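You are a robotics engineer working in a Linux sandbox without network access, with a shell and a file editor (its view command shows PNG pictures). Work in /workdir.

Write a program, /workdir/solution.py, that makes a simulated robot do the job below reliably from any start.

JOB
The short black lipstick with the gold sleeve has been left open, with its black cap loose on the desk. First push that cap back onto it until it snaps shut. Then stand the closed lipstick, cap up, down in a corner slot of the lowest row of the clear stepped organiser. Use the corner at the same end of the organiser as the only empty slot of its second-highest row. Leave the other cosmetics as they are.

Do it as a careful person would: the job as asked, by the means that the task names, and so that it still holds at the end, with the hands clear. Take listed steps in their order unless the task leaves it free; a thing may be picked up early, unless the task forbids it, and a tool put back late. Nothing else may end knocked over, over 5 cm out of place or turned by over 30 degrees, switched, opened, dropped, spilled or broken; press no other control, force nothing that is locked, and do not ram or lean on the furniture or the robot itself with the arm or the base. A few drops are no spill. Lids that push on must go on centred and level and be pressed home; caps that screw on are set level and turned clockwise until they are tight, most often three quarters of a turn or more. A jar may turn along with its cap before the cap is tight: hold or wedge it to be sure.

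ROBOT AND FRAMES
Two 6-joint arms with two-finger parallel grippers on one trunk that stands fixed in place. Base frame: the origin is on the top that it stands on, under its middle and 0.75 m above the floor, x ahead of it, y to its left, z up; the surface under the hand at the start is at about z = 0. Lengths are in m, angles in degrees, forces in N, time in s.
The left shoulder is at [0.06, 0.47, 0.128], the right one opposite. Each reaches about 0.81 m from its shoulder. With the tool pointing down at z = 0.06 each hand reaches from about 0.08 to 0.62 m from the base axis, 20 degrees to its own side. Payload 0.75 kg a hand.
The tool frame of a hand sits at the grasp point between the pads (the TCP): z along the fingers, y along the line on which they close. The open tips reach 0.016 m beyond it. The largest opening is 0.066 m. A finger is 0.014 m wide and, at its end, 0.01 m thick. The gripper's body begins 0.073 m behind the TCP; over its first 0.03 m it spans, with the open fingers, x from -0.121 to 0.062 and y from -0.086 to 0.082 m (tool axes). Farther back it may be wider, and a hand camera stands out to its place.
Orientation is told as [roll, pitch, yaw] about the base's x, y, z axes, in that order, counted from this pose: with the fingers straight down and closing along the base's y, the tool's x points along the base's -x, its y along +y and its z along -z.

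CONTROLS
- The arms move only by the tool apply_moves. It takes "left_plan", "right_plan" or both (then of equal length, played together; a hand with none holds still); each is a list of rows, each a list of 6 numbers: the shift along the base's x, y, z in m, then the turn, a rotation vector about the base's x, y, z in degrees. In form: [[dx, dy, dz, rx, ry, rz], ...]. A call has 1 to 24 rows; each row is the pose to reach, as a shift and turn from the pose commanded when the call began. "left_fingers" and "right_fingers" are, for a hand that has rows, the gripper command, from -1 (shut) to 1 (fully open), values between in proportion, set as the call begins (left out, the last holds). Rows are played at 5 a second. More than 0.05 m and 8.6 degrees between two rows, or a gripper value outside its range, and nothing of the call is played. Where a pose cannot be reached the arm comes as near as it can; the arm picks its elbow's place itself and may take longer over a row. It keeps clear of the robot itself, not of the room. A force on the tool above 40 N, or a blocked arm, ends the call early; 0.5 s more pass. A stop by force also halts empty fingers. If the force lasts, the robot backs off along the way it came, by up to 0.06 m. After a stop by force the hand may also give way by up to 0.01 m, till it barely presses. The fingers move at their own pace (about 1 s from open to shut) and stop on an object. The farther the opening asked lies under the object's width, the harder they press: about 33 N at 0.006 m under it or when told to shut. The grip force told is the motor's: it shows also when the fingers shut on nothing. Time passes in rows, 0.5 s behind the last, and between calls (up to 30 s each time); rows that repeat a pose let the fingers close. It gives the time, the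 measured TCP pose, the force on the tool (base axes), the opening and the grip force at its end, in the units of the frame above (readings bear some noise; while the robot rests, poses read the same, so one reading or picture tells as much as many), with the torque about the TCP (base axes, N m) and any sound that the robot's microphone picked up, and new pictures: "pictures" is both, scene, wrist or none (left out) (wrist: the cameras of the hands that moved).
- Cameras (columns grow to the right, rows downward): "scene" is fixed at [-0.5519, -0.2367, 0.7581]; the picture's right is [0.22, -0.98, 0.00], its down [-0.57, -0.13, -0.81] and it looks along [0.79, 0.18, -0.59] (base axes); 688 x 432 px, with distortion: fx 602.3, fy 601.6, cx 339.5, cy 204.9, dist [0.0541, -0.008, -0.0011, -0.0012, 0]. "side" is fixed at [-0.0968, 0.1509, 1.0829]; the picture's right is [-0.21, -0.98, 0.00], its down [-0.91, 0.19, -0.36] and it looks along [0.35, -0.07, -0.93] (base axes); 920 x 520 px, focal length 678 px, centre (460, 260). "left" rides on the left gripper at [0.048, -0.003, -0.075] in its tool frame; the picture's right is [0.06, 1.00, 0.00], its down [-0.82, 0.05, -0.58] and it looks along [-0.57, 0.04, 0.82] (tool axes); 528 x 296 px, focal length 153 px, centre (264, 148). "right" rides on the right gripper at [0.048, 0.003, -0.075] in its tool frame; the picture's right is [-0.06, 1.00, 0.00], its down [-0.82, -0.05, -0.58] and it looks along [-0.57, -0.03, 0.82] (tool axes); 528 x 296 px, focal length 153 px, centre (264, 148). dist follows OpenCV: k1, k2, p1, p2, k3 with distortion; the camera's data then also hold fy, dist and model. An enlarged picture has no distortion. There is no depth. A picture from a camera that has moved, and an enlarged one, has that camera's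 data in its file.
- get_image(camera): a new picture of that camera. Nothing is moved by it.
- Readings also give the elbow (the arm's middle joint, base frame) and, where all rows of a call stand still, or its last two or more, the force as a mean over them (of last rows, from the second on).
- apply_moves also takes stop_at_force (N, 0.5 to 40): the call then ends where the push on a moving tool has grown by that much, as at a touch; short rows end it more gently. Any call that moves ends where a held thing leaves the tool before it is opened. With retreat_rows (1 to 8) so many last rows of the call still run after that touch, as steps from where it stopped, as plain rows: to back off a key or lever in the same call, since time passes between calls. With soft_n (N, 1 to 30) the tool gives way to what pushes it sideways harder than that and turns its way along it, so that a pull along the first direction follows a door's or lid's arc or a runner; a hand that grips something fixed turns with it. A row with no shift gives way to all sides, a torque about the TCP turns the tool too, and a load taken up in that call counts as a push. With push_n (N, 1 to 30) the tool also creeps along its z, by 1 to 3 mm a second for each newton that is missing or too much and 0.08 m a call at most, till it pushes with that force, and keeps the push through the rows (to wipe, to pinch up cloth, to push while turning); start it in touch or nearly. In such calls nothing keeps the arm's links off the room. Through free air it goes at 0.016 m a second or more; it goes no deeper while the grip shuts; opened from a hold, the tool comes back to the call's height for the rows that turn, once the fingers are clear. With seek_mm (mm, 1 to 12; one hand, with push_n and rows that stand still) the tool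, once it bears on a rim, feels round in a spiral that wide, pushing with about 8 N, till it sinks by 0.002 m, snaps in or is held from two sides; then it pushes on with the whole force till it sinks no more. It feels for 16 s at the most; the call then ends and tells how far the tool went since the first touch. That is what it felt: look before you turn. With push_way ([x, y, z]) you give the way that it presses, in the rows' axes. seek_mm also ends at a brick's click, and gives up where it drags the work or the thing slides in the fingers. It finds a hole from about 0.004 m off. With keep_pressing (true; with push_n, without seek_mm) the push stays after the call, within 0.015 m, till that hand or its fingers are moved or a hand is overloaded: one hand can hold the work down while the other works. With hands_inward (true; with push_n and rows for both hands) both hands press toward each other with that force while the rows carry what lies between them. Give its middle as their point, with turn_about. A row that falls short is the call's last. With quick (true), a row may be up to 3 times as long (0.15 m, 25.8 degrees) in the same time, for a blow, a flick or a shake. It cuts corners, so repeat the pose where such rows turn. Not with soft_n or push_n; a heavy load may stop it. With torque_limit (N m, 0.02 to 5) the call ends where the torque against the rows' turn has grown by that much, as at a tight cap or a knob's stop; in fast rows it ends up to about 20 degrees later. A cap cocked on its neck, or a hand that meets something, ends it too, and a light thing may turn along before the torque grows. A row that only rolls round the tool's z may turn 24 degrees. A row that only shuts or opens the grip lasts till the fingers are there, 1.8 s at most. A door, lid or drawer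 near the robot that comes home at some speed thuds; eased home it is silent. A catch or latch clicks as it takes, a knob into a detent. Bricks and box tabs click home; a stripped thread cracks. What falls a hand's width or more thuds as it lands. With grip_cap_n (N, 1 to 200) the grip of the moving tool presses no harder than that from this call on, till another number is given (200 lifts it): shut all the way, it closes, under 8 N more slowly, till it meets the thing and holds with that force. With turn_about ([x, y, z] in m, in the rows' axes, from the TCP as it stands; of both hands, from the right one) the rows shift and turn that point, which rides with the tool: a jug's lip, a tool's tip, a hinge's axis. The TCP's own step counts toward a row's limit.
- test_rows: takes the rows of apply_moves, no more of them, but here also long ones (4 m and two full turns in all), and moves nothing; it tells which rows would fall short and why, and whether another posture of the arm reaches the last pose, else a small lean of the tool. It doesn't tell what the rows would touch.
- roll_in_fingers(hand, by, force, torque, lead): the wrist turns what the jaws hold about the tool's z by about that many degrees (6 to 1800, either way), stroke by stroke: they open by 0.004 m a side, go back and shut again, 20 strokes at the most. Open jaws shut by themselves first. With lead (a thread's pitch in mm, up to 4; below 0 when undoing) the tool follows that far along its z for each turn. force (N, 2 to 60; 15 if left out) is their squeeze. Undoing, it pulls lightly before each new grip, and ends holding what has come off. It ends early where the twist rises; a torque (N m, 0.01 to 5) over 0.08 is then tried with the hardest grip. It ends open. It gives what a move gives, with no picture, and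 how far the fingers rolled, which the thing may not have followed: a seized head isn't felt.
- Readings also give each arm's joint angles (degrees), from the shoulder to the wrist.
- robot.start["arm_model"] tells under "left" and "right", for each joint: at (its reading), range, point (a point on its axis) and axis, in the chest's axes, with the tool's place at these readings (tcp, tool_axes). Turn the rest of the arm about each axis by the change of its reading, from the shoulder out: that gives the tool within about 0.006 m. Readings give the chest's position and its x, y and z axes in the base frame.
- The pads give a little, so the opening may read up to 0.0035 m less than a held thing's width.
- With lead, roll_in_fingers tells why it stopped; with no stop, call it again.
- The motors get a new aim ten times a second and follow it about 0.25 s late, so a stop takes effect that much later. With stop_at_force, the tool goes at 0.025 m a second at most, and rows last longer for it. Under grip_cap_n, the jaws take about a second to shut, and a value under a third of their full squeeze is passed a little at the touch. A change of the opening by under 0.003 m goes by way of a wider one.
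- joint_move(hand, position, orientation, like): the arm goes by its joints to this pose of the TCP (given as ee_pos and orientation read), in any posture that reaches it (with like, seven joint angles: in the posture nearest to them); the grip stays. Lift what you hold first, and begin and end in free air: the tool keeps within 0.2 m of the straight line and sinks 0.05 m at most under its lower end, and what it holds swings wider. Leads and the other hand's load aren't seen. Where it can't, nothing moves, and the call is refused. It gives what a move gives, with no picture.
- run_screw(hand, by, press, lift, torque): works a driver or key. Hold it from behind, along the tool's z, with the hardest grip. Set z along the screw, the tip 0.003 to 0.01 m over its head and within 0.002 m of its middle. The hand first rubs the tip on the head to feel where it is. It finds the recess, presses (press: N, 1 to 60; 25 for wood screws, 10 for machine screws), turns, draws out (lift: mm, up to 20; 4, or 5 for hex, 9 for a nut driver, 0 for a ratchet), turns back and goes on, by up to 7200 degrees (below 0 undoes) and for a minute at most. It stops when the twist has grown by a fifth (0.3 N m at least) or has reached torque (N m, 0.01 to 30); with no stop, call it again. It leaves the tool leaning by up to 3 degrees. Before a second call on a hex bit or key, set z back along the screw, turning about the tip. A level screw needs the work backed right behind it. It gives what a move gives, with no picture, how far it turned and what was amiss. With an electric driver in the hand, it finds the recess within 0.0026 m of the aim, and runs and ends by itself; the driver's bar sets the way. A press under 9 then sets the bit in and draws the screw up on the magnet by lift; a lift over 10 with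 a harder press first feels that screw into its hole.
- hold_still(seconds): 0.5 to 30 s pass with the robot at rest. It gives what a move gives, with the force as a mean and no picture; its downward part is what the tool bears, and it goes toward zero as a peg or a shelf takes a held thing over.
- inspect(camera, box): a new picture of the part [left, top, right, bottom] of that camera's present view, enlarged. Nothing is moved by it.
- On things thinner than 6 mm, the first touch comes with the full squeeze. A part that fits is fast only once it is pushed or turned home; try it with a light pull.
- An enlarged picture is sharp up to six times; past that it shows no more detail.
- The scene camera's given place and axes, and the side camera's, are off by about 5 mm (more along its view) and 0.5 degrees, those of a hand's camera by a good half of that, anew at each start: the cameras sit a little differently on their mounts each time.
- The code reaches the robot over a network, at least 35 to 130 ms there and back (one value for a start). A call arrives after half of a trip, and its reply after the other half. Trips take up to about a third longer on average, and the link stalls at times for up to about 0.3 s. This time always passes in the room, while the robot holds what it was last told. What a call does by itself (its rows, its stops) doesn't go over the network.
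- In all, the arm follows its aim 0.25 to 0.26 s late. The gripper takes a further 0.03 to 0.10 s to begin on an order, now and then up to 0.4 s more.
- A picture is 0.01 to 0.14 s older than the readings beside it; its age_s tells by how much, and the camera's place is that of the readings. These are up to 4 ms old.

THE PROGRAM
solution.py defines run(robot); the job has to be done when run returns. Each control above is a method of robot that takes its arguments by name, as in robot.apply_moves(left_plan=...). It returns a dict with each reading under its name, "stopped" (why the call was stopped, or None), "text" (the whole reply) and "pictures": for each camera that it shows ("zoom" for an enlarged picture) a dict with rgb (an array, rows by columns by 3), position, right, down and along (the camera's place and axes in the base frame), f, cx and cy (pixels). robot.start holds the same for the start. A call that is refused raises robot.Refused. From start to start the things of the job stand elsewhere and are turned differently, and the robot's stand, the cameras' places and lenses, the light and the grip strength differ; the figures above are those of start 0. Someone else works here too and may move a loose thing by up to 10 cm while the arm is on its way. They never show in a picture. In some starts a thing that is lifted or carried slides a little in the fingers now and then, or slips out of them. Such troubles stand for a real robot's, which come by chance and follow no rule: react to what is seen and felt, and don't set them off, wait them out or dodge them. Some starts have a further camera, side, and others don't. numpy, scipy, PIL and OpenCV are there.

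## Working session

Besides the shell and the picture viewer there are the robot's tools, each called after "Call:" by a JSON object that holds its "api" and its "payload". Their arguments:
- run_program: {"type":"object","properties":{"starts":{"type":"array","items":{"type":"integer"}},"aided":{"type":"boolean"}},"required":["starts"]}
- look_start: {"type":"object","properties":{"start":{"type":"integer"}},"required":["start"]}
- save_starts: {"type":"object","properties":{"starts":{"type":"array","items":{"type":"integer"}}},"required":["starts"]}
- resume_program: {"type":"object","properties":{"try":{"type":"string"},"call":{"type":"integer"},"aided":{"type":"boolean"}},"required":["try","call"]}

Start 0 reads:
time: 0.0
left_ee_pos: [0.396, 0.47, 0.2166]
left_orientation: [0.0, 0.7, -0.2]
left_wrist_force: [0.8, -0.6, 1.5]
left_moment: [0.04, -0.02, 0.0]
left_gripper_width: 0.0658
left_grip_force: 0.0
left_joint angles: [0.0, -4.0, 0.0, 96.8, 0.0, 87.8, -0.2]
left_elbow: [0.1001, 0.4704, 0.4333]
right_ee_pos: [0.384, -0.4459, 0.2222]
right_orientation: [-0.2, 0.6, 0.0]
right_wrist_force: [-1.2, 0.0, -0.4]
right_moment: [-0.03, -0.03, 0.0]
right_gripper_width: 0.066
right_grip_force: 0.1
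right_joint angles: [4.3, -6.2, 0.0, 98.2, -0.1, 88.6, 4.2]
right_elbow: [0.0883, -0.4669, 0.43]
chest position: [0.0, -0.0001, 0.1281]
chest axes: [[1.0, -0.0002, 0.0], [0.0002, 1.0, 0.0], [0.0, 0.0, 1.0]]
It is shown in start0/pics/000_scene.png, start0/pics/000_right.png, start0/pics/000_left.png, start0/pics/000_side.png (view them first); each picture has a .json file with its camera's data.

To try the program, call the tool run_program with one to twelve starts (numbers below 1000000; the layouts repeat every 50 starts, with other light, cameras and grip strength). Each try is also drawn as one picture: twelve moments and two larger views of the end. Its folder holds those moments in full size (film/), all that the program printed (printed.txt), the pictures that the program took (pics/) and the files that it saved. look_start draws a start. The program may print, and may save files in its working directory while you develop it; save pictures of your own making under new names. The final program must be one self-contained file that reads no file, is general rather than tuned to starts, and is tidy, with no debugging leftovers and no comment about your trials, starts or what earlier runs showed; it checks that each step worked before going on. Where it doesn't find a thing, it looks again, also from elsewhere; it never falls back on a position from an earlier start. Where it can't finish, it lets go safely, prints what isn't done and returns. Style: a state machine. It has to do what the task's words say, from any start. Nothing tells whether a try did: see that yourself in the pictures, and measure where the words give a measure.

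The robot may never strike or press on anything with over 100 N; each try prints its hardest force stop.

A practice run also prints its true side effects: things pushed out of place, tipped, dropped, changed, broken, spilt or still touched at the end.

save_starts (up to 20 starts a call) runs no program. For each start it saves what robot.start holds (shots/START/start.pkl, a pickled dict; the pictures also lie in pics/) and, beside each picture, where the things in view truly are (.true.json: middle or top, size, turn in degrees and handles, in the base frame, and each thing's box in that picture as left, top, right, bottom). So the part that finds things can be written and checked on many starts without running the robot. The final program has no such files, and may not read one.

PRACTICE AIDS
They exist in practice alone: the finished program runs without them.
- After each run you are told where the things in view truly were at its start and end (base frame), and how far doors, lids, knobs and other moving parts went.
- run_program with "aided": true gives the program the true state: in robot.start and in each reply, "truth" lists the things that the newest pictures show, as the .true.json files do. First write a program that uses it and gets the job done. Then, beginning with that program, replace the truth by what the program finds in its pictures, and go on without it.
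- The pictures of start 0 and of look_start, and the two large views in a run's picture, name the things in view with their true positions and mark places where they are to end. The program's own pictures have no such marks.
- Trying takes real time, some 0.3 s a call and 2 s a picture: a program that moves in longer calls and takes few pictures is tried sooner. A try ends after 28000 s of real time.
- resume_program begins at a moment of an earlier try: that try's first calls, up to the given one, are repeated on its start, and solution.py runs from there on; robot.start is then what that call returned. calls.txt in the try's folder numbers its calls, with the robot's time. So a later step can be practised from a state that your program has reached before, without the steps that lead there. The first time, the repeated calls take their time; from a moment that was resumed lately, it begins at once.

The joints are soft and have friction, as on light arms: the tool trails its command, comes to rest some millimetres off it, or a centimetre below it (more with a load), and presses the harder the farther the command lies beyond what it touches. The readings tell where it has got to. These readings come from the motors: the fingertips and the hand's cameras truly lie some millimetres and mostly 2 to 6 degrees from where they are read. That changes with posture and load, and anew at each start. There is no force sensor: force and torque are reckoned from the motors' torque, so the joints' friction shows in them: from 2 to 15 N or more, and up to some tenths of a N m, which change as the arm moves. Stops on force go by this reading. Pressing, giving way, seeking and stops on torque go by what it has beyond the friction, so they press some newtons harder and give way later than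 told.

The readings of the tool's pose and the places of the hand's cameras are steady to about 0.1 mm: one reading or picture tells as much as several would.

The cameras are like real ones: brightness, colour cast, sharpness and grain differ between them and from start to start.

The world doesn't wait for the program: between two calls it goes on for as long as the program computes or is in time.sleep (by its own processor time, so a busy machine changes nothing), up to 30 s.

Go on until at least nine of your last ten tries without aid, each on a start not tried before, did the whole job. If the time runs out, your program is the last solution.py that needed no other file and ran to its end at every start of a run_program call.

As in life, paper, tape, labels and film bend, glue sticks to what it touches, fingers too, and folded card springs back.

```bash
cd /workdir; ls -laR . | head -50; for f in start0/pics/*.json; do echo $f; cat $f; echo; done; nproc; free -g; python3 -V; pip list 2>/dev/null
```

```text
.:
total 16
drwxr-xr-x  4 agent agent 4096 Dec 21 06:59 .
drwxr-xr-x 22 root  root  4096 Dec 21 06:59 ..
drwxr-xr-x  2 agent agent 4096 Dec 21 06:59 pics
drwxr-xr-x  3 agent agent 4096 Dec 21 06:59 start0

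./pics:
total 8
drwxr-xr-x 2 agent agent 4096 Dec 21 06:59 .
drwxr-xr-x 4 agent agent 4096 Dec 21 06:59 ..

./start0:
total 12
drwxr-xr-x 3 agent agent 4096 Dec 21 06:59 .
drwxr-xr-x 4 agent agent 4096 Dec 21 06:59 ..
drwxr-xr-x 2 agent agent 4096 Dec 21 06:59 pics

./start0/pics:
total 1444
drwxr-xr-x 2 agent agent   4096 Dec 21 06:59 .
drwxr-xr-x 3 agent agent   4096 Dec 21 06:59 ..
-rw-r--r-- 1 agent agent    198 Jan  1  1970 000_left.json
-rw-r--r-- 1 agent agent 196322 Jan  1  1970 000_left.png
-rw-r--r-- 1 agent agent    199 Jan  1  1970 000_right.json
-rw-r--r-- 1 agent agent 225899 Jan  1  1970 000_right.png
-rw-r--r-- 1 agent agent    278 Jan  1  1970 000_scene.json
-rw-r--r-- 1 agent agent 408872 Jan  1  1970 000_scene.png
-rw-r--r-- 1 agent agent    198 Jan  1  1970 000_side.json
-rw-r--r-- 1 agent agent 617976 Jan  1  1970 000_side.png
start0/pics/000_left.json
{"position": [0.3483, 0.4675, 0.2918], "right": [-0.0566, 0.9984, 0.0023], "down": [0.8233, 0.0454, 0.5658], "along": [0.5647, 0.0339, -0.8246], "f": 153.2, "cx": 264.0, "cy": 148.0, "age_s": 0.035}
start0/pics/000_right.json
{"position": [0.3374, -0.4437, 0.2978], "right": [0.0594, 0.9982, -0.0026], "down": [0.8223, -0.0474, 0.567], "along": [0.566, -0.0357, -0.8237], "f": 153.2, "cx": 264.0, "cy": 148.0, "age_s": 0.035}
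start0/pics/000_scene.json
{"position": [-0.5519, -0.2367, 0.7581], "right": [0.2197, -0.9756, 0.0], "down": [-0.5735, -0.1291, -0.809], "along": [0.7892, 0.1777, -0.5878], "f": 602.3, "cx": 339.5, "cy": 204.9, "fy": 601.6, "dist": [0.0541, -0.008, -0.0011, -0.0012, 0], "model": "radial", "age_s": 0.037}
start0/pics/000_side.json
{"position": [-0.0968, 0.1509, 1.0829], "right": [-0.2058, -0.9786, 0.0], "down": [-0.9133, 0.192, -0.359], "along": [0.3514, -0.0739, -0.9333], "f": 678.0, "cx": 460.0, "cy": 260.0, "age_s": 0.042}
2
               total        used        free      shared  buff/cache   available
Mem:               3           0           3           0           0           3
Swap:              0           0           0
Python 3.13.15
```

View /workdir/start0/pics/000_scene.png

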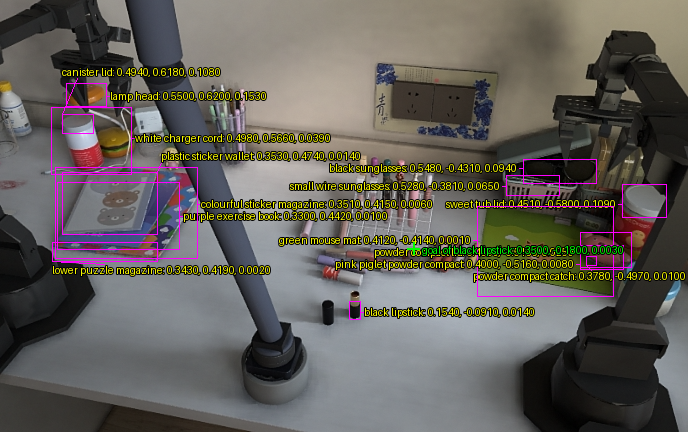

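View /workdir/start0/pics/000_side.png

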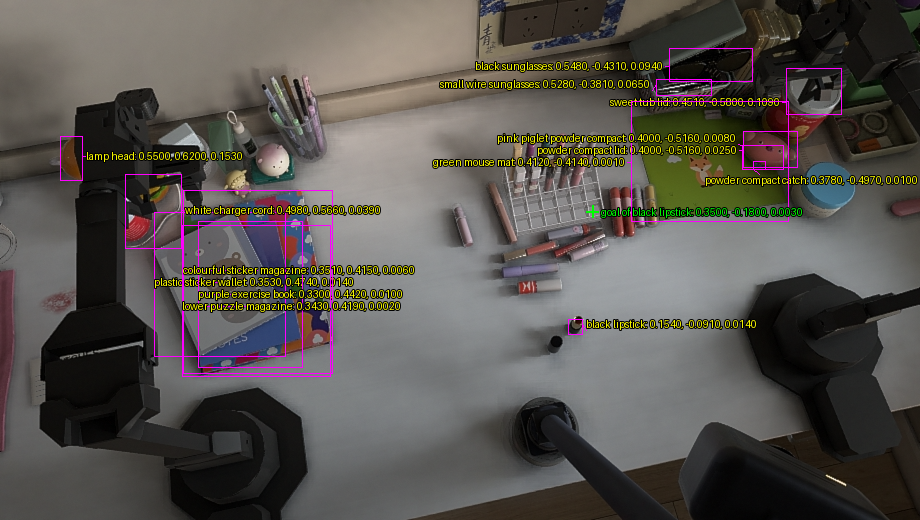

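View /workdir/start0/pics/000_left.png

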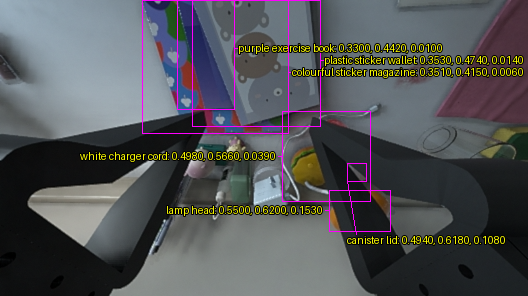

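View /workdir/start0/pics/000_right.png

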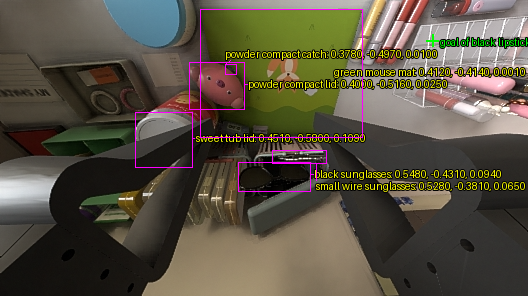

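Call:
{"api": "save_starts", "payload": {"starts": [0,1,2,3,4,5,6,7,8,9,10,11,12,13,14,15,16,17,18,19]}}

```text
shots/0: start.pkl, pics/000_scene.true.json, pics/000_right.true.json, pics/000_left.true.json, pics/000_side.true.json
shots/1: start.pkl, pics/000_scene.true.json, pics/000_right.true.json, pics/000_left.true.json, pics/000_side.true.json
shots/2: start.pkl, pics/000_scene.true.json, pics/000_right.true.json, pics/000_left.true.json, pics/000_side.true.json
shots/3: start.pkl, pics/000_scene.true.json, pics/000_right.true.json, pics/000_left.true.json, pics/000_side.true.json
shots/4: start.pkl, pics/000_scene.true.json, pics/000_right.true.json, pics/000_left.true.json, pics/000_side.true.json
shots/5: start.pkl, pics/000_scene.true.json, pics/000_right.true.json, pics/000_left.true.json, pics/000_side.true.json
shots/6: start.pkl, pics/000_scene.true.json, pics/000_right.true.json, pics/000_left.true.json, pics/000_side.true.json
shots/7: start.pkl, pics/000_scene.true.json, pics/000_right.true.json, pics/000_left.true.json, pics/000_side.true.json
shots/8: start.pkl, pics/000_scene.true.json, pics/000_right.true.json, pics/000_left.true.json, pics/000_side.true.json
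shots/9: start.pkl, pics/000_scene.true.json, pics/000_right.true.json, pics/000_left.true.json, pics/000_side.true.json
shots/10: start.pkl, pics/000_scene.true.json, pics/000_right.true.json, pics/000_left.true.json, pics/000_side.true.json
shots/11: start.pkl, pics/000_scene.true.json, pics/000_right.true.json, pics/000_left.true.json, pics/000_side.true.json
shots/12: start.pkl, pics/000_scene.true.json, pics/000_right.true.json, pics/000_left.true.json, pics/000_side.true.json
shots/13: start.pkl, pics/000_scene.true.json, pics/000_right.true.json, pics/000_left.true.json, pics/000_side.true.json
shots/14: start.pkl, pics/000_scene.true.json, pics/000_right.true.json, pics/000_left.true.json, pics/000_side.true.json
shots/15: start.pkl, pics/000_scene.true.json, pics/000_right.true.json, pics/000_left.true.json, pics/000_side.true.json
shots/16: start.pkl, pics/000_scene.true.json, pics/000_right.true.json, pics/000_left.true.json, pics/000_side.true.json
shots/17: start.pkl, pics/000_scene.true.json, pics/000_right.true.json, pics/000_left.true.json, pics/000_side.true.json
shots/18: start.pkl, pics/000_scene.true.json, pics/000_right.true.json, pics/000_left.true.json, pics/000_side.true.json
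shots/19: start.pkl, pics/000_scene.true.json, pics/000_right.true.json, pics/000_left.true.json, pics/000_side.true.json
```

Call:
{"api": "look_start", "payload": {"start": 1}}

```text
time: 0.0
left_ee_pos: [0.3956, 0.4703, 0.2048]
left_orientation: [-0.1, 0.5, -0.1]
left_wrist_force: [-0.7, -0.3, -0.6]
left_moment: [-0.03, 0.04, 0.01]
left_gripper_width: 0.0661
left_grip_force: 0.2
left_joint angles: [-0.1, -3.9, 0.0, 99.1, 0.0, 85.4, -0.2]
left_elbow: [0.0995, 0.4699, 0.4311]
right_ee_pos: [0.3321, -0.377, 0.2953]
right_orientation: [-0.1, 0.4, 0.1]
right_wrist_force: [-0.4, 0.0, -1.1]
right_moment: [0.01, 0.06, 0.0]
right_gripper_width: 0.0662
right_grip_force: 0.2
right_joint angles: [18.8, -12.0, 0.0, 90.3, 0.1, 102.2, 18.7]
right_elbow: [0.0539, -0.4712, 0.4359]
chest position: [-0.0001, 0.0001, 0.1281]
chest axes: [[1.0, -0.0002, 0.0], [0.0002, 1.0, 0.0], [0.0, 0.0, 1.0]]
pictures: runs/002_start1/pics/000_scene.png, runs/002_start1/pics/000_right.png, runs/002_start1/pics/000_left.png, runs/002_start1/pics/000_side.png
```

```bash
cd /workdir; ls -R shots/0 runs; cat shots/0/pics/000_scene.true.json; echo; cat shots/0/pics/000_side.true.json; python3 -c "
import pickle
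d=pickle.load(open('shots/0/start.pkl','rb'))
for k,v in d.items():
    if k!='pictures': print(k, repr(v))
for k,v in d['pictures'].items(): print(k, {a:(b if a!='rgb' else b.shape) for a,b in v.items()})
"
```

```text
runs:
002_start1

runs/002_start1:
pics

runs/002_start1/pics:
000_left.json
000_left.png
000_right.json
000_right.png
000_scene.json
000_scene.png
000_side.json
000_side.png

shots/0:
pics
start.pkl

shots/0/pics:
000_left.json
000_left.png
000_left.true.json
000_right.json
000_right.png
000_right.true.json
000_scene.json
000_scene.png
000_scene.true.json
000_side.json
000_side.png
000_side.true.json
{"time_s": 0.0, "things": [{"name": "black lipstick", "centre": [0.154, -0.091, 0.014], "size": [0.019, 0.019, 0.028], "yaw": 95.0, "tilt": 0, "foot_top_z": [0.0, 0.028], "box": [349, 301, 360, 319]}, {"name": "front row sixth slot", "top": [0.35, -0.18, 0.003], "size": [0.024, 0.024], "yaw": -89.0}, {"name": "sweet tub lid", "centre": [0.451, -0.58, 0.109], "size": [0.087, 0.087, 0.013], "yaw": -128.0, "tilt": 0, "foot_top_z": [0.103, 0.116], "box": [622, 184, 666, 217]}, {"name": "black sunglasses", "centre": [0.548, -0.431, 0.094], "size": [0.137, 0.023, 0.046], "yaw": -98.0, "tilt": 15, "foot_top_z": [0.054, 0.135], "box": [523, 159, 596, 183]}, {"name": "canister lid", "centre": [0.494, 0.618, 0.108], "size": [0.063, 0.063, 0.014], "yaw": -30.0, "tilt": 0, "foot_top_z": [0.102, 0.115], "box": [62, 114, 93, 133]}, {"name": "plastic sticker wallet", "centre": [0.353, 0.474, 0.014], "size": [0.15, 0.21, 0.004], "yaw": -72.0, "tilt": 0, "foot_top_z": [0.012, 0.016], "box": [62, 172, 157, 234]}, {"name": "powder compact lid", "centre": [0.4, -0.516, 0.025], "handles": [[0.377, -0.496, 0.018]], "moves": "turns", "axis": [0.67, 0.74, 0.0], "pivot": [0.422, -0.536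, 0.015], "now": 0.1, "shut_open": [0.0, 100.0], "box": [580, 232, 631, 267]}, {"name": "powder compact catch", "centre": [0.378, -0.497, 0.01], "handles": [[0.375, -0.493, 0.01]], "moves": "slides", "axis": [0.74, -0.67, 0.0], "now": -0.0, "shut_open": [0.0, 0.002], "box": [586, 256, 596, 265]}, {"name": "small wire sunglasses", "centre": [0.528, -0.381, 0.065], "size": [0.106, 0.022, 0.035], "yaw": -90.0, "tilt": 20, "foot_top_z": [0.042, 0.088], "box": [506, 175, 559, 195]}, {"name": "purple exercise book", "centre": [0.33, 0.442, 0.01], "size": [0.165, 0.22, 0.004], "yaw": -85.0, "tilt": 0, "foot_top_z": [0.008, 0.012], "box": [57, 182, 179, 249]}, {"name": "colourful sticker magazine", "centre": [0.351, 0.415, 0.006], "size": [0.21, 0.285, 0.004], "yaw": -87.0, "tilt": 0, "foot_top_z": [0.004, 0.008], "box": [55, 167, 197, 258]}, {"name": "lamp head", "centre": [0.55, 0.62, 0.153], "handles": [[0.55, 0.58, 0.156]], "moves": "turns", "axis": [-1.0, 0.0, 0.0], "pivot": [0.552, 0.658, 0.152], "now": -0.1, "shut_open": [-15.0, 50.0], "box": [66, 83, 106, 106]}, {"name": "green mouse mat", "centre": [0.412, -0.414, 0.001], "size": [0.234, 0.214, 0.002], "yaw": -93.0, "tilt": 0, "foot_top_z": [0.0, 0.002], "box": [477, 206, 613, 296]}, {"name": "pink piglet powder compact", "centre": [0.4, -0.516, 0.008], "size": [0.086, 0.058, 0.012], "yaw": -132.0, "tilt": 0, "foot_top_z": [0.002, 0.014], "box": [580, 245, 623, 269]}, {"name": "white charger cord", "centre": [0.498, 0.566, 0.039], "corners": [[0.567, 0.528, 0.106], [0.444, 0.683, 0.003], [0.444, 0.683, 0.003], [0.518, 0.514, 0.066]], "top_z": 0.124, "box": [51, 107, 131, 174]}, {"name": "lower puzzle magazine", "centre": [0.343, 0.419, 0.002], "size": [0.21, 0.275, 0.004], "yaw": -87.0, "tilt": 0, "foot_top_z": [0.0, 0.004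], "box": [52, 242, 157, 261]}]}
{"time_s": 0.0, "things": [{"name": "black lipstick", "centre": [0.154, -0.091, 0.014], "size": [0.019, 0.019, 0.028], "yaw": 95.0, "tilt": 0, "foot_top_z": [0.0, 0.028], "box": [568, 319, 582, 334]}, {"name": "front row sixth slot", "top": [0.35, -0.18, 0.003], "size": [0.024, 0.024], "yaw": -89.0}, {"name": "sweet tub lid", "centre": [0.451, -0.58, 0.109], "size": [0.087, 0.087, 0.013], "yaw": -128.0, "tilt": 0, "foot_top_z": [0.103, 0.116], "box": [786, 68, 841, 114]}, {"name": "black sunglasses", "centre": [0.548, -0.431, 0.094], "size": [0.137, 0.023, 0.046], "yaw": -98.0, "tilt": 15, "foot_top_z": [0.054, 0.135], "box": [669, 48, 752, 81]}, {"name": "canister lid", "centre": [0.494, 0.618, 0.108], "size": [0.063, 0.063, 0.014], "yaw": -30.0, "tilt": 0, "foot_top_z": [0.102, 0.115]}, {"name": "plastic sticker wallet", "centre": [0.353, 0.474, 0.014], "size": [0.15, 0.21, 0.004], "yaw": -72.0, "tilt": 0, "foot_top_z": [0.012, 0.016], "box": [154, 212, 285, 356]}, {"name": "powder compact lid", "centre": [0.4, -0.516, 0.025], "handles": [[0.377, -0.496, 0.018]], "moves": "turns", "axis": [0.67, 0.74, 0.0], "pivot": [0.422, -0.536, 0.015], "now": 0.1, "shut_open": [0.0, 100.0], "box": [743, 131, 797, 167]}, {"name": "powder compact catch", "centre": [0.378, -0.497, 0.01], "handles": [[0.375, -0.493, 0.01]], "moves": "slides", "axis": [0.74, -0.67, 0.0], "now": -0.0, "shut_open": [0.0, 0.002], "box": [753, 161, 765, 169]}, {"name": "small wire sunglasses", "centre": [0.528, -0.381, 0.065], "size": [0.106, 0.022, 0.035], "yaw": -90.0, "tilt": 20, "foot_top_z": [0.042, 0.088], "box": [656, 79, 711, 95]}, {"name": "purple exercise book", "centre": [0.33, 0.442, 0.01], "size": [0.165, 0.22, 0.004], "yaw": -85.0, "tilt": 0, "foot_top_z": [0.008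, 0.012], "box": [198, 221, 302, 367]}, {"name": "colourful sticker magazine", "centre": [0.351, 0.415, 0.006], "size": [0.21, 0.285, 0.004], "yaw": -87.0, "tilt": 0, "foot_top_z": [0.004, 0.008], "box": [183, 190, 332, 373]}, {"name": "lamp head", "centre": [0.55, 0.62, 0.153], "handles": [[0.55, 0.58, 0.156]], "moves": "turns", "axis": [-1.0, 0.0, 0.0], "pivot": [0.552, 0.658, 0.152], "now": -0.1, "shut_open": [-15.0, 50.0], "box": [60, 136, 82, 180]}, {"name": "green mouse mat", "centre": [0.412, -0.414, 0.001], "size": [0.234, 0.214, 0.002], "yaw": -93.0, "tilt": 0, "foot_top_z": [0.0, 0.002], "box": [631, 101, 788, 221]}, {"name": "pink piglet powder compact", "centre": [0.4, -0.516, 0.008], "size": [0.086, 0.058, 0.012], "yaw": -132.0, "tilt": 0, "foot_top_z": [0.002, 0.014], "box": [742, 145, 783, 169]}, {"name": "white charger cord", "centre": [0.498, 0.566, 0.039], "corners": [[0.567, 0.528, 0.106], [0.444, 0.683, 0.003], [0.444, 0.683, 0.003], [0.518, 0.514, 0.066]], "top_z": 0.124, "box": [125, 174, 181, 248]}, {"name": "lower puzzle magazine", "centre": [0.343, 0.419, 0.002], "size": [0.21, 0.275, 0.004], "yaw": -87.0, "tilt": 0, "foot_top_z": [0.0, 0.004], "box": [182, 225, 330, 376]}]}stopped None
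text 'time: 0.0\nleft_ee_pos: [0.396, 0.47, 0.2166]\nleft_orientation: [0.0, 0.7, -0.2]\nleft_wrist_force: [0.8, -0.6, 1.5]\nleft_moment: [0.04, -0.02, 0.0]\nleft_gripper_width: 0.0658\nleft_grip_force: 0.0\nleft_joint angles: [0.0, -4.0, 0.0, 96.8, 0.0, 87.8, -0.2]\nleft_elbow: [0.1001, 0.4704, 0.4333]\nright_ee_pos: [0.384, -0.4459, 0.2222]\nright_orientation: [-0.2, 0.6, 0.0]\nright_wrist_force: [-1.2, 0.0, -0.4]\nright_moment: [-0.03, -0.03, 0.0]\nright_gripper_width: 0.066\nright_grip_force: 0.1\nright_joint angles: [4.3, -6.2, 0.0, 98.2, -0.1, 88.6, 4.2]\nright_elbow: [0.0883, -0.4669, 0.43]\nchest position: [0.0, -0.0001, 0.1281]\nchest axes: [[1.0, -0.0002, 0.0], [0.0002, 1.0, 0.0], [0.0, 0.0, 1.0]]'
time 0.0
left_ee_pos [0.396, 0.47, 0.2166]
left_orientation [0.0, 0.7, -0.2]
left_wrist_force [0.8, -0.6, 1.5]
left_moment [0.04, -0.02, 0.0]
left_gripper_width 0.0658
left_grip_force 0.0
left_joint angles [0.0, -4.0, 0.0, 96.8, 0.0, 87.8, -0.2]
left_elbow [0.1001, 0.4704, 0.4333]
right_ee_pos [0.384, -0.4459, 0.2222]
right_orientation [-0.2, 0.6, 0.0]
right_wrist_force [-1.2, 0.0, -0.4]
right_moment [-0.03, -0.03, 0.0]
right_gripper_width 0.066
right_grip_force 0.1
right_joint angles [4.3, -6.2, 0.0, 98.2, -0.1, 88.6, 4.2]
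right_elbow [0.0883, -0.4669, 0.43]
chest position [0.0, -0.0001, 0.1281]
chest axes [[1.0, -0.0002, 0.0], [0.0002, 1.0, 0.0], [0.0, 0.0, 1.0]]
arm_model {'left': {'at': [0.02, -3.99, 0.0, 96.85, -0.05, 87.85, -0.2], 'range': [[-175.0, 175.0], [-104.0, 70.0], [0.0, 0.0], [2.0, 178.0], [-175.0, 175.0], [-105.0, 126.0], [-175.0, 175.0]], 'point': [[0.06, 0.47, -0.048], [0.06, 0.47, 0.0], [0.06, 0.47, 0.0], [0.0985, 0.47, 0.3035], [0.2983, 0.4699, 0.2935], [0.3981, 0.4699, 0.2885], [0.3969, 0.47, 0.1838]], 'axis': [[0.0, 0.0, -1.0], [0.0003, 1.0, 0.0], [0.0, 0.0, 0.0], [0.0003, 1.0, 0.0], [-0.9988, 0.0003, 0.0499], [0.0003, 1.0, 0.0008], [0.0123, -0.0008, 0.9999]], 'slides': [False, False, False, False, False, False, False], 'tcp': [0.3958, 0.4701, 0.0888], 'tool_axes': [[-0.9999, 0.003, 0.0115], [0.003, 1.0, 0.0008], [-0.0115, 0.0008, -0.9999]]}, 'right': {'at': [4.32, -6.17, 0.0, 98.22, -0.12, 88.55, 4.23], 'range': [[-175.0, 175.0], [-104.0, 70.0], [0.0, 0.0], [2.0, 178.0], [-175.0, 175.0], [-105.0, 126.0], [-175.0, 175.0]], 'point': [[0.06, -0.47, -0.048], [0.06, -0.47, 0.0], [0.06, -0.47, 0.0], [0.0869, -0.468, 0.3047], [0.2862, -0.4529, 0.2975], [0.3859, -0.4454, 0.2939], [0.3848, -0.4457, 0.1892]], 'axis': [[0.0, 0.0, 1.0], [-0.0753, 0.9972, 0.0], [0.0, 0.0, 0.0], [-0.0753, 0.9972, 0.0], [0.9965, 0.0753, -0.0359], [-0.0754, 0.9972, -0.0021], [-0.0105, -0.0029, -0.9999]], 'slides': [False, False, False, False, False, False, False], 'tcp': [0.3839, -0.446, 0.0942], 'tool_axes': [[-1.0, -0.0008, 0.0097], [-0.0008, 1.0, -0.0029], [-0.0097, -0.0029, -0.9999]]}}
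scene {'position': array([-0.5519, -0.2367,  0.7581]), 'right': array([ 0.2197, -0.9756,  0.    ]), 'down': array([-0.5735, -0.1291, -0.809 ]), 'along': array([ 0.7892,  0.1777, -0.5878]), 'f': 602.3, 'cx': 339.5, 'cy': 204.9, 'fy': 601.6, 'dist': array([ 0.0541, -0.008 , -0.0011, -0.0012,  0.    ]), 'model': 'radial', 'age_s': 0.037, 'rgb': (432, 688, 3)}
right {'position': array([ 0.3374, -0.4437,  0.2978]), 'right': array([ 0.0594,  0.9982, -0.0026]), 'down': array([ 0.8223, -0.0474,  0.567 ]), 'along': array([ 0.566 , -0.0357, -0.8237]), 'f': 153.2, 'cx': 264.0, 'cy': 148.0, 'age_s': 0.035, 'rgb': (296, 528, 3)}
left {'position': array([0.3483, 0.4675, 0.2918]), 'right': array([-0.0566,  0.9984,  0.0023]), 'down': array([0.8233, 0.0454, 0.5658]), 'along': array([ 0.5647,  0.0339, -0.8246]), 'f': 153.2, 'cx': 264.0, 'cy': 148.0, 'age_s': 0.035, 'rgb': (296, 528, 3)}
side {'position': array([-0.0968,  0.1509,  1.0829]), 'right': array([-0.2058, -0.9786,  0.    ]), 'down': array([-0.9133,  0.192 , -0.359 ]), 'along': array([ 0.3514, -0.0739, -0.9333]), 'f': 678.0, 'cx': 460.0, 'cy': 260.0, 'age_s': 0.042, 'rgb': (520, 920, 3)}
```

View /workdir/runs/002_start1/pics/000_scene.png

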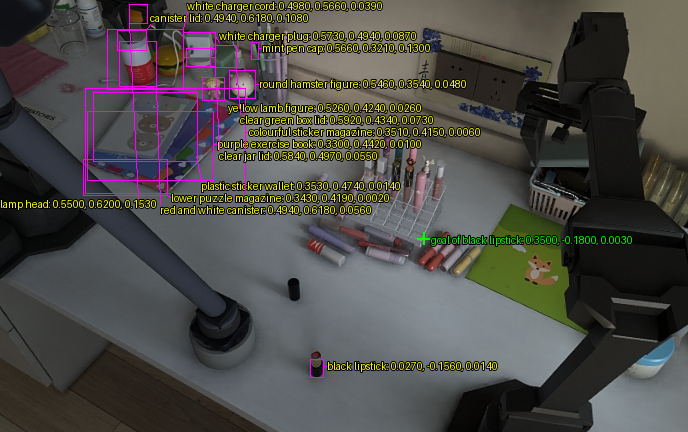

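Call:
{"api": "save_starts", "payload": {"starts": [20,21,22,23,24,25,26,27,28,29,30,31,32,33,34,35,36,37,38,39]}}

```text
shots/20: start.pkl, pics/000_scene.true.json, pics/000_right.true.json, pics/000_left.true.json, pics/000_side.true.json
shots/21: start.pkl, pics/000_scene.true.json, pics/000_right.true.json, pics/000_left.true.json, pics/000_side.true.json
shots/22: start.pkl, pics/000_scene.true.json, pics/000_right.true.json, pics/000_left.true.json, pics/000_side.true.json
shots/23: start.pkl, pics/000_scene.true.json, pics/000_right.true.json, pics/000_left.true.json, pics/000_side.true.json
shots/24: start.pkl, pics/000_scene.true.json, pics/000_right.true.json, pics/000_left.true.json, pics/000_side.true.json
shots/25: start.pkl, pics/000_scene.true.json, pics/000_right.true.json, pics/000_left.true.json, pics/000_side.true.json
shots/26: start.pkl, pics/000_scene.true.json, pics/000_right.true.json, pics/000_left.true.json, pics/000_side.true.json
shots/27: start.pkl, pics/000_scene.true.json, pics/000_right.true.json, pics/000_left.true.json, pics/000_side.true.json
shots/28: start.pkl, pics/000_scene.true.json, pics/000_right.true.json, pics/000_left.true.json, pics/000_side.true.json
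shots/29: start.pkl, pics/000_scene.true.json, pics/000_right.true.json, pics/000_left.true.json, pics/000_side.true.json
shots/30: start.pkl, pics/000_scene.true.json, pics/000_right.true.json, pics/000_left.true.json, pics/000_side.true.json
shots/31: start.pkl, pics/000_scene.true.json, pics/000_right.true.json, pics/000_left.true.json, pics/000_side.true.json
shots/32: start.pkl, pics/000_scene.true.json, pics/000_right.true.json, pics/000_left.true.json, pics/000_side.true.json
shots/33: start.pkl, pics/000_scene.true.json, pics/000_right.true.json, pics/000_left.true.json, pics/000_side.true.json
shots/34: start.pkl, pics/000_scene.true.json, pics/000_right.true.json, pics/000_left.true.json, pics/000_side.true.json
shots/35: start.pkl, pics/000_scene.true.json, pics/000_right.true.json, pics/000_left.true.json, pics/000_side.true.json
shots/36: start.pkl, pics/000_scene.true.json, pics/000_right.true.json, pics/000_left.true.json, pics/000_side.true.json
shots/37: start.pkl, pics/000_scene.true.json, pics/000_right.true.json, pics/000_left.true.json, pics/000_side.true.json
shots/38: start.pkl, pics/000_scene.true.json, pics/000_right.true.json, pics/000_left.true.json, pics/000_side.true.json
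shots/39: start.pkl, pics/000_scene.true.json, pics/000_right.true.json, pics/000_left.true.json, pics/000_side.true.json
```

```bash
cd /workdir; cat > summ.py <<'E'
import pickle,json,glob,os
import numpy as np
names=set()
for s in sorted(int(x) for x in os.listdir('shots')):
    d=pickle.load(open(f'shots/{s}/start.pkl','rb'))
    th={}
    for f in glob.glob(f'shots/{s}/pics/*.true.json'):
        for t in json.load(open(f))['things']:
            th[t['name']]=t; names.add(t['name'])
    o=[f"{k}:{v.get('centre',v.get('top'))} {v.get('yaw')} {v.get('tilt')}" for k,v in th.items() if 'lipstick' in k or 'slot' in k or 'organ' in k]
    print(s,list(d['pictures']),np.round(d['pictures']['scene']['position'],2),round(d['pictures']['scene']['f']),d['pictures']['right']['f'],o)
print(sorted(names))
E
python3 summ.py
```

```text
0 ['scene', 'right', 'left', 'side'] [-0.55 -0.24  0.76] 602 153.2 ['black lipstick:[0.154, -0.091, 0.014] 95.0 0', 'front row sixth slot:[0.35, -0.18, 0.003] -89.0 None']
1 ['scene', 'right', 'left', 'side'] [-0.36 -0.41  0.86] 602 153.2 ['black lipstick:[0.027, -0.156, 0.014] -41.0 0', 'front row sixth slot:[0.35, -0.18, 0.003] -89.0 None']
2 ['scene', 'right', 'left', 'side'] [-0.34 -0.45  0.78] 602 153.2 ['black lipstick:[0.172, -0.183, 0.014] 92.0 0', 'front row sixth slot:[0.35, -0.18, 0.003] -89.0 None', 'red and white lipstick:[0.237, -0.031, 0.01] 174.0 90']
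3 ['scene', 'right', 'left', 'side'] [0.05 0.26 0.81] 602 153.2 ['black lipstick:[0.078, -0.111, 0.014] 53.0 0', 'front row sixth slot:[0.3, -0.18, 0.003] -89.0 None']
4 ['scene', 'right', 'left', 'side'] [-0.6  -0.25  0.64] 602 153.2 ['black lipstick:[0.132, -0.149, 0.014] 147.0 0', 'front row sixth slot:[0.35, -0.18, 0.003] -89.0 None']
5 ['scene', 'right', 'left', 'side'] [-0.57 -0.31  1.08] 602 153.2 ['black lipstick:[0.13, -0.205, 0.014] -92.0 0', 'front row sixth slot:[0.35, -0.18, 0.003] -89.0 None', 'red and white lipstick:[0.237, -0.031, 0.01] 174.0 90']
6 ['scene', 'right', 'left', 'side'] [-0.66 -0.48  1.04] 602 153.2 ['black lipstick:[0.073, -0.143, 0.014] 142.0 0', 'front row sixth slot:[0.35, -0.18, 0.003] -89.0 None']
7 ['scene', 'right', 'left', 'side'] [-0.48 -0.16  0.83] 602 153.2 ['black lipstick:[0.053, -0.278, 0.014] 37.0 0', 'front row sixth slot:[0.3, -0.18, 0.003] -89.0 None']
8 ['scene', 'right', 'left', 'side'] [-0.67 -0.2   0.66] 602 153.2 ['black lipstick:[0.08, -0.149, 0.014] -67.0 0', 'front row sixth slot:[0.35, -0.23, 0.003] -89.0 None']
9 ['scene', 'right', 'left', 'side'] [-0.54 -0.24  0.81] 602 153.2 ['black lipstick:[0.141, -0.153, 0.014] 133.0 0', 'front row sixth slot:[0.35, -0.18, 0.003] -89.0 None']
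10 ['scene', 'right', 'left', 'side'] [-0.47 -0.39  0.74] 602 153.2 ['black lipstick:[0.113, -0.231, 0.014] -117.0 0', 'front row sixth slot:[0.35, -0.23, 0.003] -89.0 None']
11 ['scene', 'right', 'left', 'side'] [-0.59 -0.37  0.71] 602 153.2 ['black lipstick:[0.029, -0.165, 0.014] -115.0 0', 'front row sixth slot:[0.35, -0.18, 0.003] -89.0 None']
12 ['scene', 'right', 'left', 'side'] [-0.49 -0.17  0.8 ] 602 153.2 ['black lipstick:[0.161, -0.154, 0.014] -80.0 0', 'front row sixth slot:[0.35, -0.18, 0.003] -89.0 None']
13 ['scene', 'right', 'left', 'side'] [-0.45 -0.45  0.6 ] 602 153.2 ['black lipstick:[0.103, -0.161, 0.014] -177.0 0', 'front row sixth slot:[0.35, -0.18, 0.003] -89.0 None', 'red and white lipstick:[0.237, -0.031, 0.01] 174.0 90']
14 ['scene', 'right', 'left', 'side'] [0.04 0.87 1.18] 602 153.2 ['black lipstick:[0.085, -0.145, 0.014] -79.0 0', 'front row sixth slot:[0.35, -0.18, 0.003] -89.0 None']
15 ['scene', 'right', 'left', 'side'] [-0.82 -0.29  0.72] 602 153.2 ['black lipstick:[0.128, -0.318, 0.014] -77.0 0', 'front row sixth slot:[0.35, -0.23, 0.003] -89.0 None', 'red and white lipstick:[0.237, -0.081, 0.01] 174.0 90']
16 ['scene', 'right', 'left', 'side'] [-0.46 -0.42  0.74] 602 153.2 ['black lipstick:[0.12, -0.088, 0.014] 71.0 0', 'front row sixth slot:[0.35, -0.18, 0.003] -89.0 None']
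17 ['scene', 'right', 'left', 'side'] [-0.49 -0.44  0.63] 602 153.2 ['black lipstick:[0.084, -0.104, 0.014] 103.0 0', 'front row sixth slot:[0.35, -0.18, 0.003] -89.0 None', 'red and white lipstick:[0.237, -0.031, 0.01] 174.0 90']
18 ['scene', 'right', 'left', 'side'] [-0.37 -0.38  0.83] 602 153.2 ['black lipstick:[0.167, -0.187, 0.014] -2.0 0', 'front row sixth slot:[0.35, -0.18, 0.003] -89.0 None']
19 ['scene', 'right', 'left', 'side'] [-0.34 -0.54  0.54] 602 153.2 ['black lipstick:[0.162, -0.093, 0.014] 37.0 0', 'front row sixth slot:[0.35, -0.18, 0.003] -89.0 None', 'red and white lipstick:[0.237, -0.031, 0.01] 174.0 90']
20 ['scene', 'right', 'left', 'side'] [-0.46 -0.45  0.65] 602 153.2 ['black lipstick:[0.179, -0.268, 0.014] 6.0 0', 'front row sixth slot:[0.35, -0.18, 0.003] -89.0 None', 'black lipstick sleeve:[0.179, -0.268, 0.039] None None', 'black lipstick bullet:[0.179, -0.268, 0.038] None None']
21 ['scene', 'right', 'left', 'side'] [-0.47 -0.48  0.58] 602 153.2 ['black lipstick:[0.076, -0.174, 0.014] -109.0 0', 'front row sixth slot:[0.35, -0.18, 0.003] -89.0 None', 'red and white lipstick:[0.237, -0.031, 0.01] 174.0 90']
22 ['scene', 'right', 'left', 'side'] [-0.55 -0.26  1.08] 602 153.2 ['black lipstick:[0.161, -0.33, 0.014] -130.0 0', 'front row sixth slot:[0.35, -0.23, 0.003] -89.0 None', 'red and white lipstick:[0.237, -0.081, 0.01] 174.0 90']
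23 ['scene', 'right', 'left', 'side'] [-0.5  -0.09  0.68] 602 153.2 ['black lipstick:[0.062, -0.328, 0.014] -97.0 0', 'front row sixth slot:[0.3, -0.23, 0.003] -89.0 None']
24 ['scene', 'right', 'left', 'side'] [-0.84 -0.25  0.99] 602 153.2 ['black lipstick:[0.088, -0.313, 0.014] 71.0 0', 'front row sixth slot:[0.35, -0.23, 0.003] -89.0 None']
25 ['scene', 'right', 'left', 'side'] [-0.42 -0.52  0.66] 602 153.2 ['black lipstick:[0.063, -0.17, 0.014] -28.0 0', 'front row sixth slot:[0.35, -0.18, 0.003] -89.0 None', 'red and white lipstick:[0.237, -0.031, 0.01] 174.0 90']
26 ['scene', 'right', 'left', 'side'] [-0.44 -0.39  0.62] 602 153.2 ['black lipstick:[0.147, -0.259, 0.014] 163.0 0', 'front row sixth slot:[0.35, -0.18, 0.003] -89.0 None', 'red and white lipstick:[0.237, -0.031, 0.01] 174.0 90']
27 ['scene', 'right', 'left', 'side'] [-0.45 -0.06  0.87] 602 153.2 ['black lipstick:[0.096, -0.28, 0.014] 100.0 0', 'front row sixth slot:[0.35, -0.23, 0.003] -89.0 None']
28 ['scene', 'right', 'left', 'side'] [-0.41 -0.43  0.87] 602 153.2 ['black lipstick:[0.041, -0.171, 0.014] 180.0 0', 'front row sixth slot:[0.35, -0.18, 0.003] -89.0 None']
29 ['scene', 'right', 'left', 'side'] [-0.11 -0.54  0.97] 602 153.2 ['black lipstick:[0.114, -0.13, 0.014] 154.0 0', 'front row sixth slot:[0.35, -0.18, 0.003] -89.0 None']
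30 ['scene', 'right', 'left', 'side'] [-0.68 -0.11  1.17] 602 153.2 ['black lipstick:[0.0, -0.21, 0.014] 57.0 0', 'front row sixth slot:[0.3, -0.23, 0.003] -89.0 None']
31 ['scene', 'right', 'left', 'side'] [-0.41 -0.24  0.77] 602 153.2 ['black lipstick:[0.006, -0.217, 0.014] -100.0 0', 'front row sixth slot:[0.3, -0.23, 0.003] -89.0 None']
32 ['scene', 'right', 'left', 'side'] [-0.45 -0.19  0.75] 602 153.2 ['black lipstick:[0.034, -0.18, 0.014] 44.0 0', 'front row sixth slot:[0.35, -0.18, 0.003] -89.0 None', 'red and white lipstick:[0.237, -0.031, 0.01] 174.0 90']
33 ['scene', 'right', 'left', 'side'] [-0.61 -0.18  0.64] 602 153.2 ['black lipstick:[0.058, -0.227, 0.014] -119.0 0', 'front row sixth slot:[0.35, -0.18, 0.003] -89.0 None']
34 ['scene', 'right', 'left', 'side'] [-0.6  -0.32  1.15] 602 153.2 ['black lipstick:[0.133, -0.146, 0.014] 104.0 0', 'front row sixth slot:[0.35, -0.18, 0.003] -89.0 None']
35 ['scene', 'right', 'left', 'side'] [-0.46 -0.4   0.83] 602 153.2 ['black lipstick:[0.004, -0.143, 0.014] 127.0 0', 'front row sixth slot:[0.3, -0.18, 0.003] -89.0 None']
36 ['scene', 'right', 'left', 'side'] [-0.63 -0.12  0.71] 602 153.2 ['black lipstick:[0.169, -0.177, 0.014] -36.0 0', 'front row sixth slot:[0.35, -0.18, 0.003] -89.0 None']
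37 ['scene', 'right', 'left', 'side'] [-0.63 -0.14  0.72] 602 153.2 ['black lipstick:[0.029, -0.251, 0.014] -28.0 0', 'front row sixth slot:[0.35, -0.23, 0.003] -89.0 None']
38 ['scene', 'right', 'left', 'side'] [-0.56 -0.5   1.07] 602 153.2 ['black lipstick:[0.016, -0.103, 0.014] 116.0 0', 'front row sixth slot:[0.3, -0.18, 0.003] -89.0 None']
39 ['scene', 'right', 'left', 'side'] [-0.66 -0.09  0.61] 602 153.2 ['black lipstick:[0.088, -0.179, 0.014] -29.0 0', 'front row sixth slot:[0.3, -0.23, 0.003] -89.0 None']
['beige square lip gloss', 'beige square lip gloss wand', 'black lipstick', 'black lipstick bullet', 'black lipstick sleeve', 'black sunglasses', 'black-capped rosewood lip gloss', 'black-capped rosewood lip gloss wand', 'black-capped terracotta lip gloss wand', 'blush pink lip gloss', 'blush pink lip gloss wand', 'brick-red lip gloss wand', 'burger desk lamp', 'canister lid', 'clear green box lid', 'clear jar lid', 'clear plastic jar', 'colourful sticker magazine', 'coral lip gloss wand', 'cream jar lid', 'dark teal lip gloss', 'dark teal lip gloss wand', 'front row sixth slot', 'green mouse mat', 'green-capped pen cap', 'lamp button', 'lamp head', 'lamp neck', 'lilac lip gloss', 'lilac lip gloss wand', 'lower puzzle magazine', 'mint pen cap', 'pale pink flowered lip gloss', 'pink piglet powder compact', 'pink rosette lip gloss wand', 'plastic sticker wallet', 'plum lip gloss', 'plum lip gloss wand', 'powder compact catch', 'powder compact lid', 'purple exercise book', 'red and white canister', 'red and white lipstick', 'round hamster figure', 'short black pen cap', 'slim nude lip gloss', 'small wire sunglasses', 'square dusty pink lip gloss', 'square dusty pink lip gloss wand', 'square mauve-pink lip gloss', 'square mauve-pink lip gloss wand', 'sweet tub lid',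 'white charger cord', 'white charger plug', 'white cream jar', 'yellow lamb figure', 'yellow lip gloss', 'yellow lip gloss wand']
```

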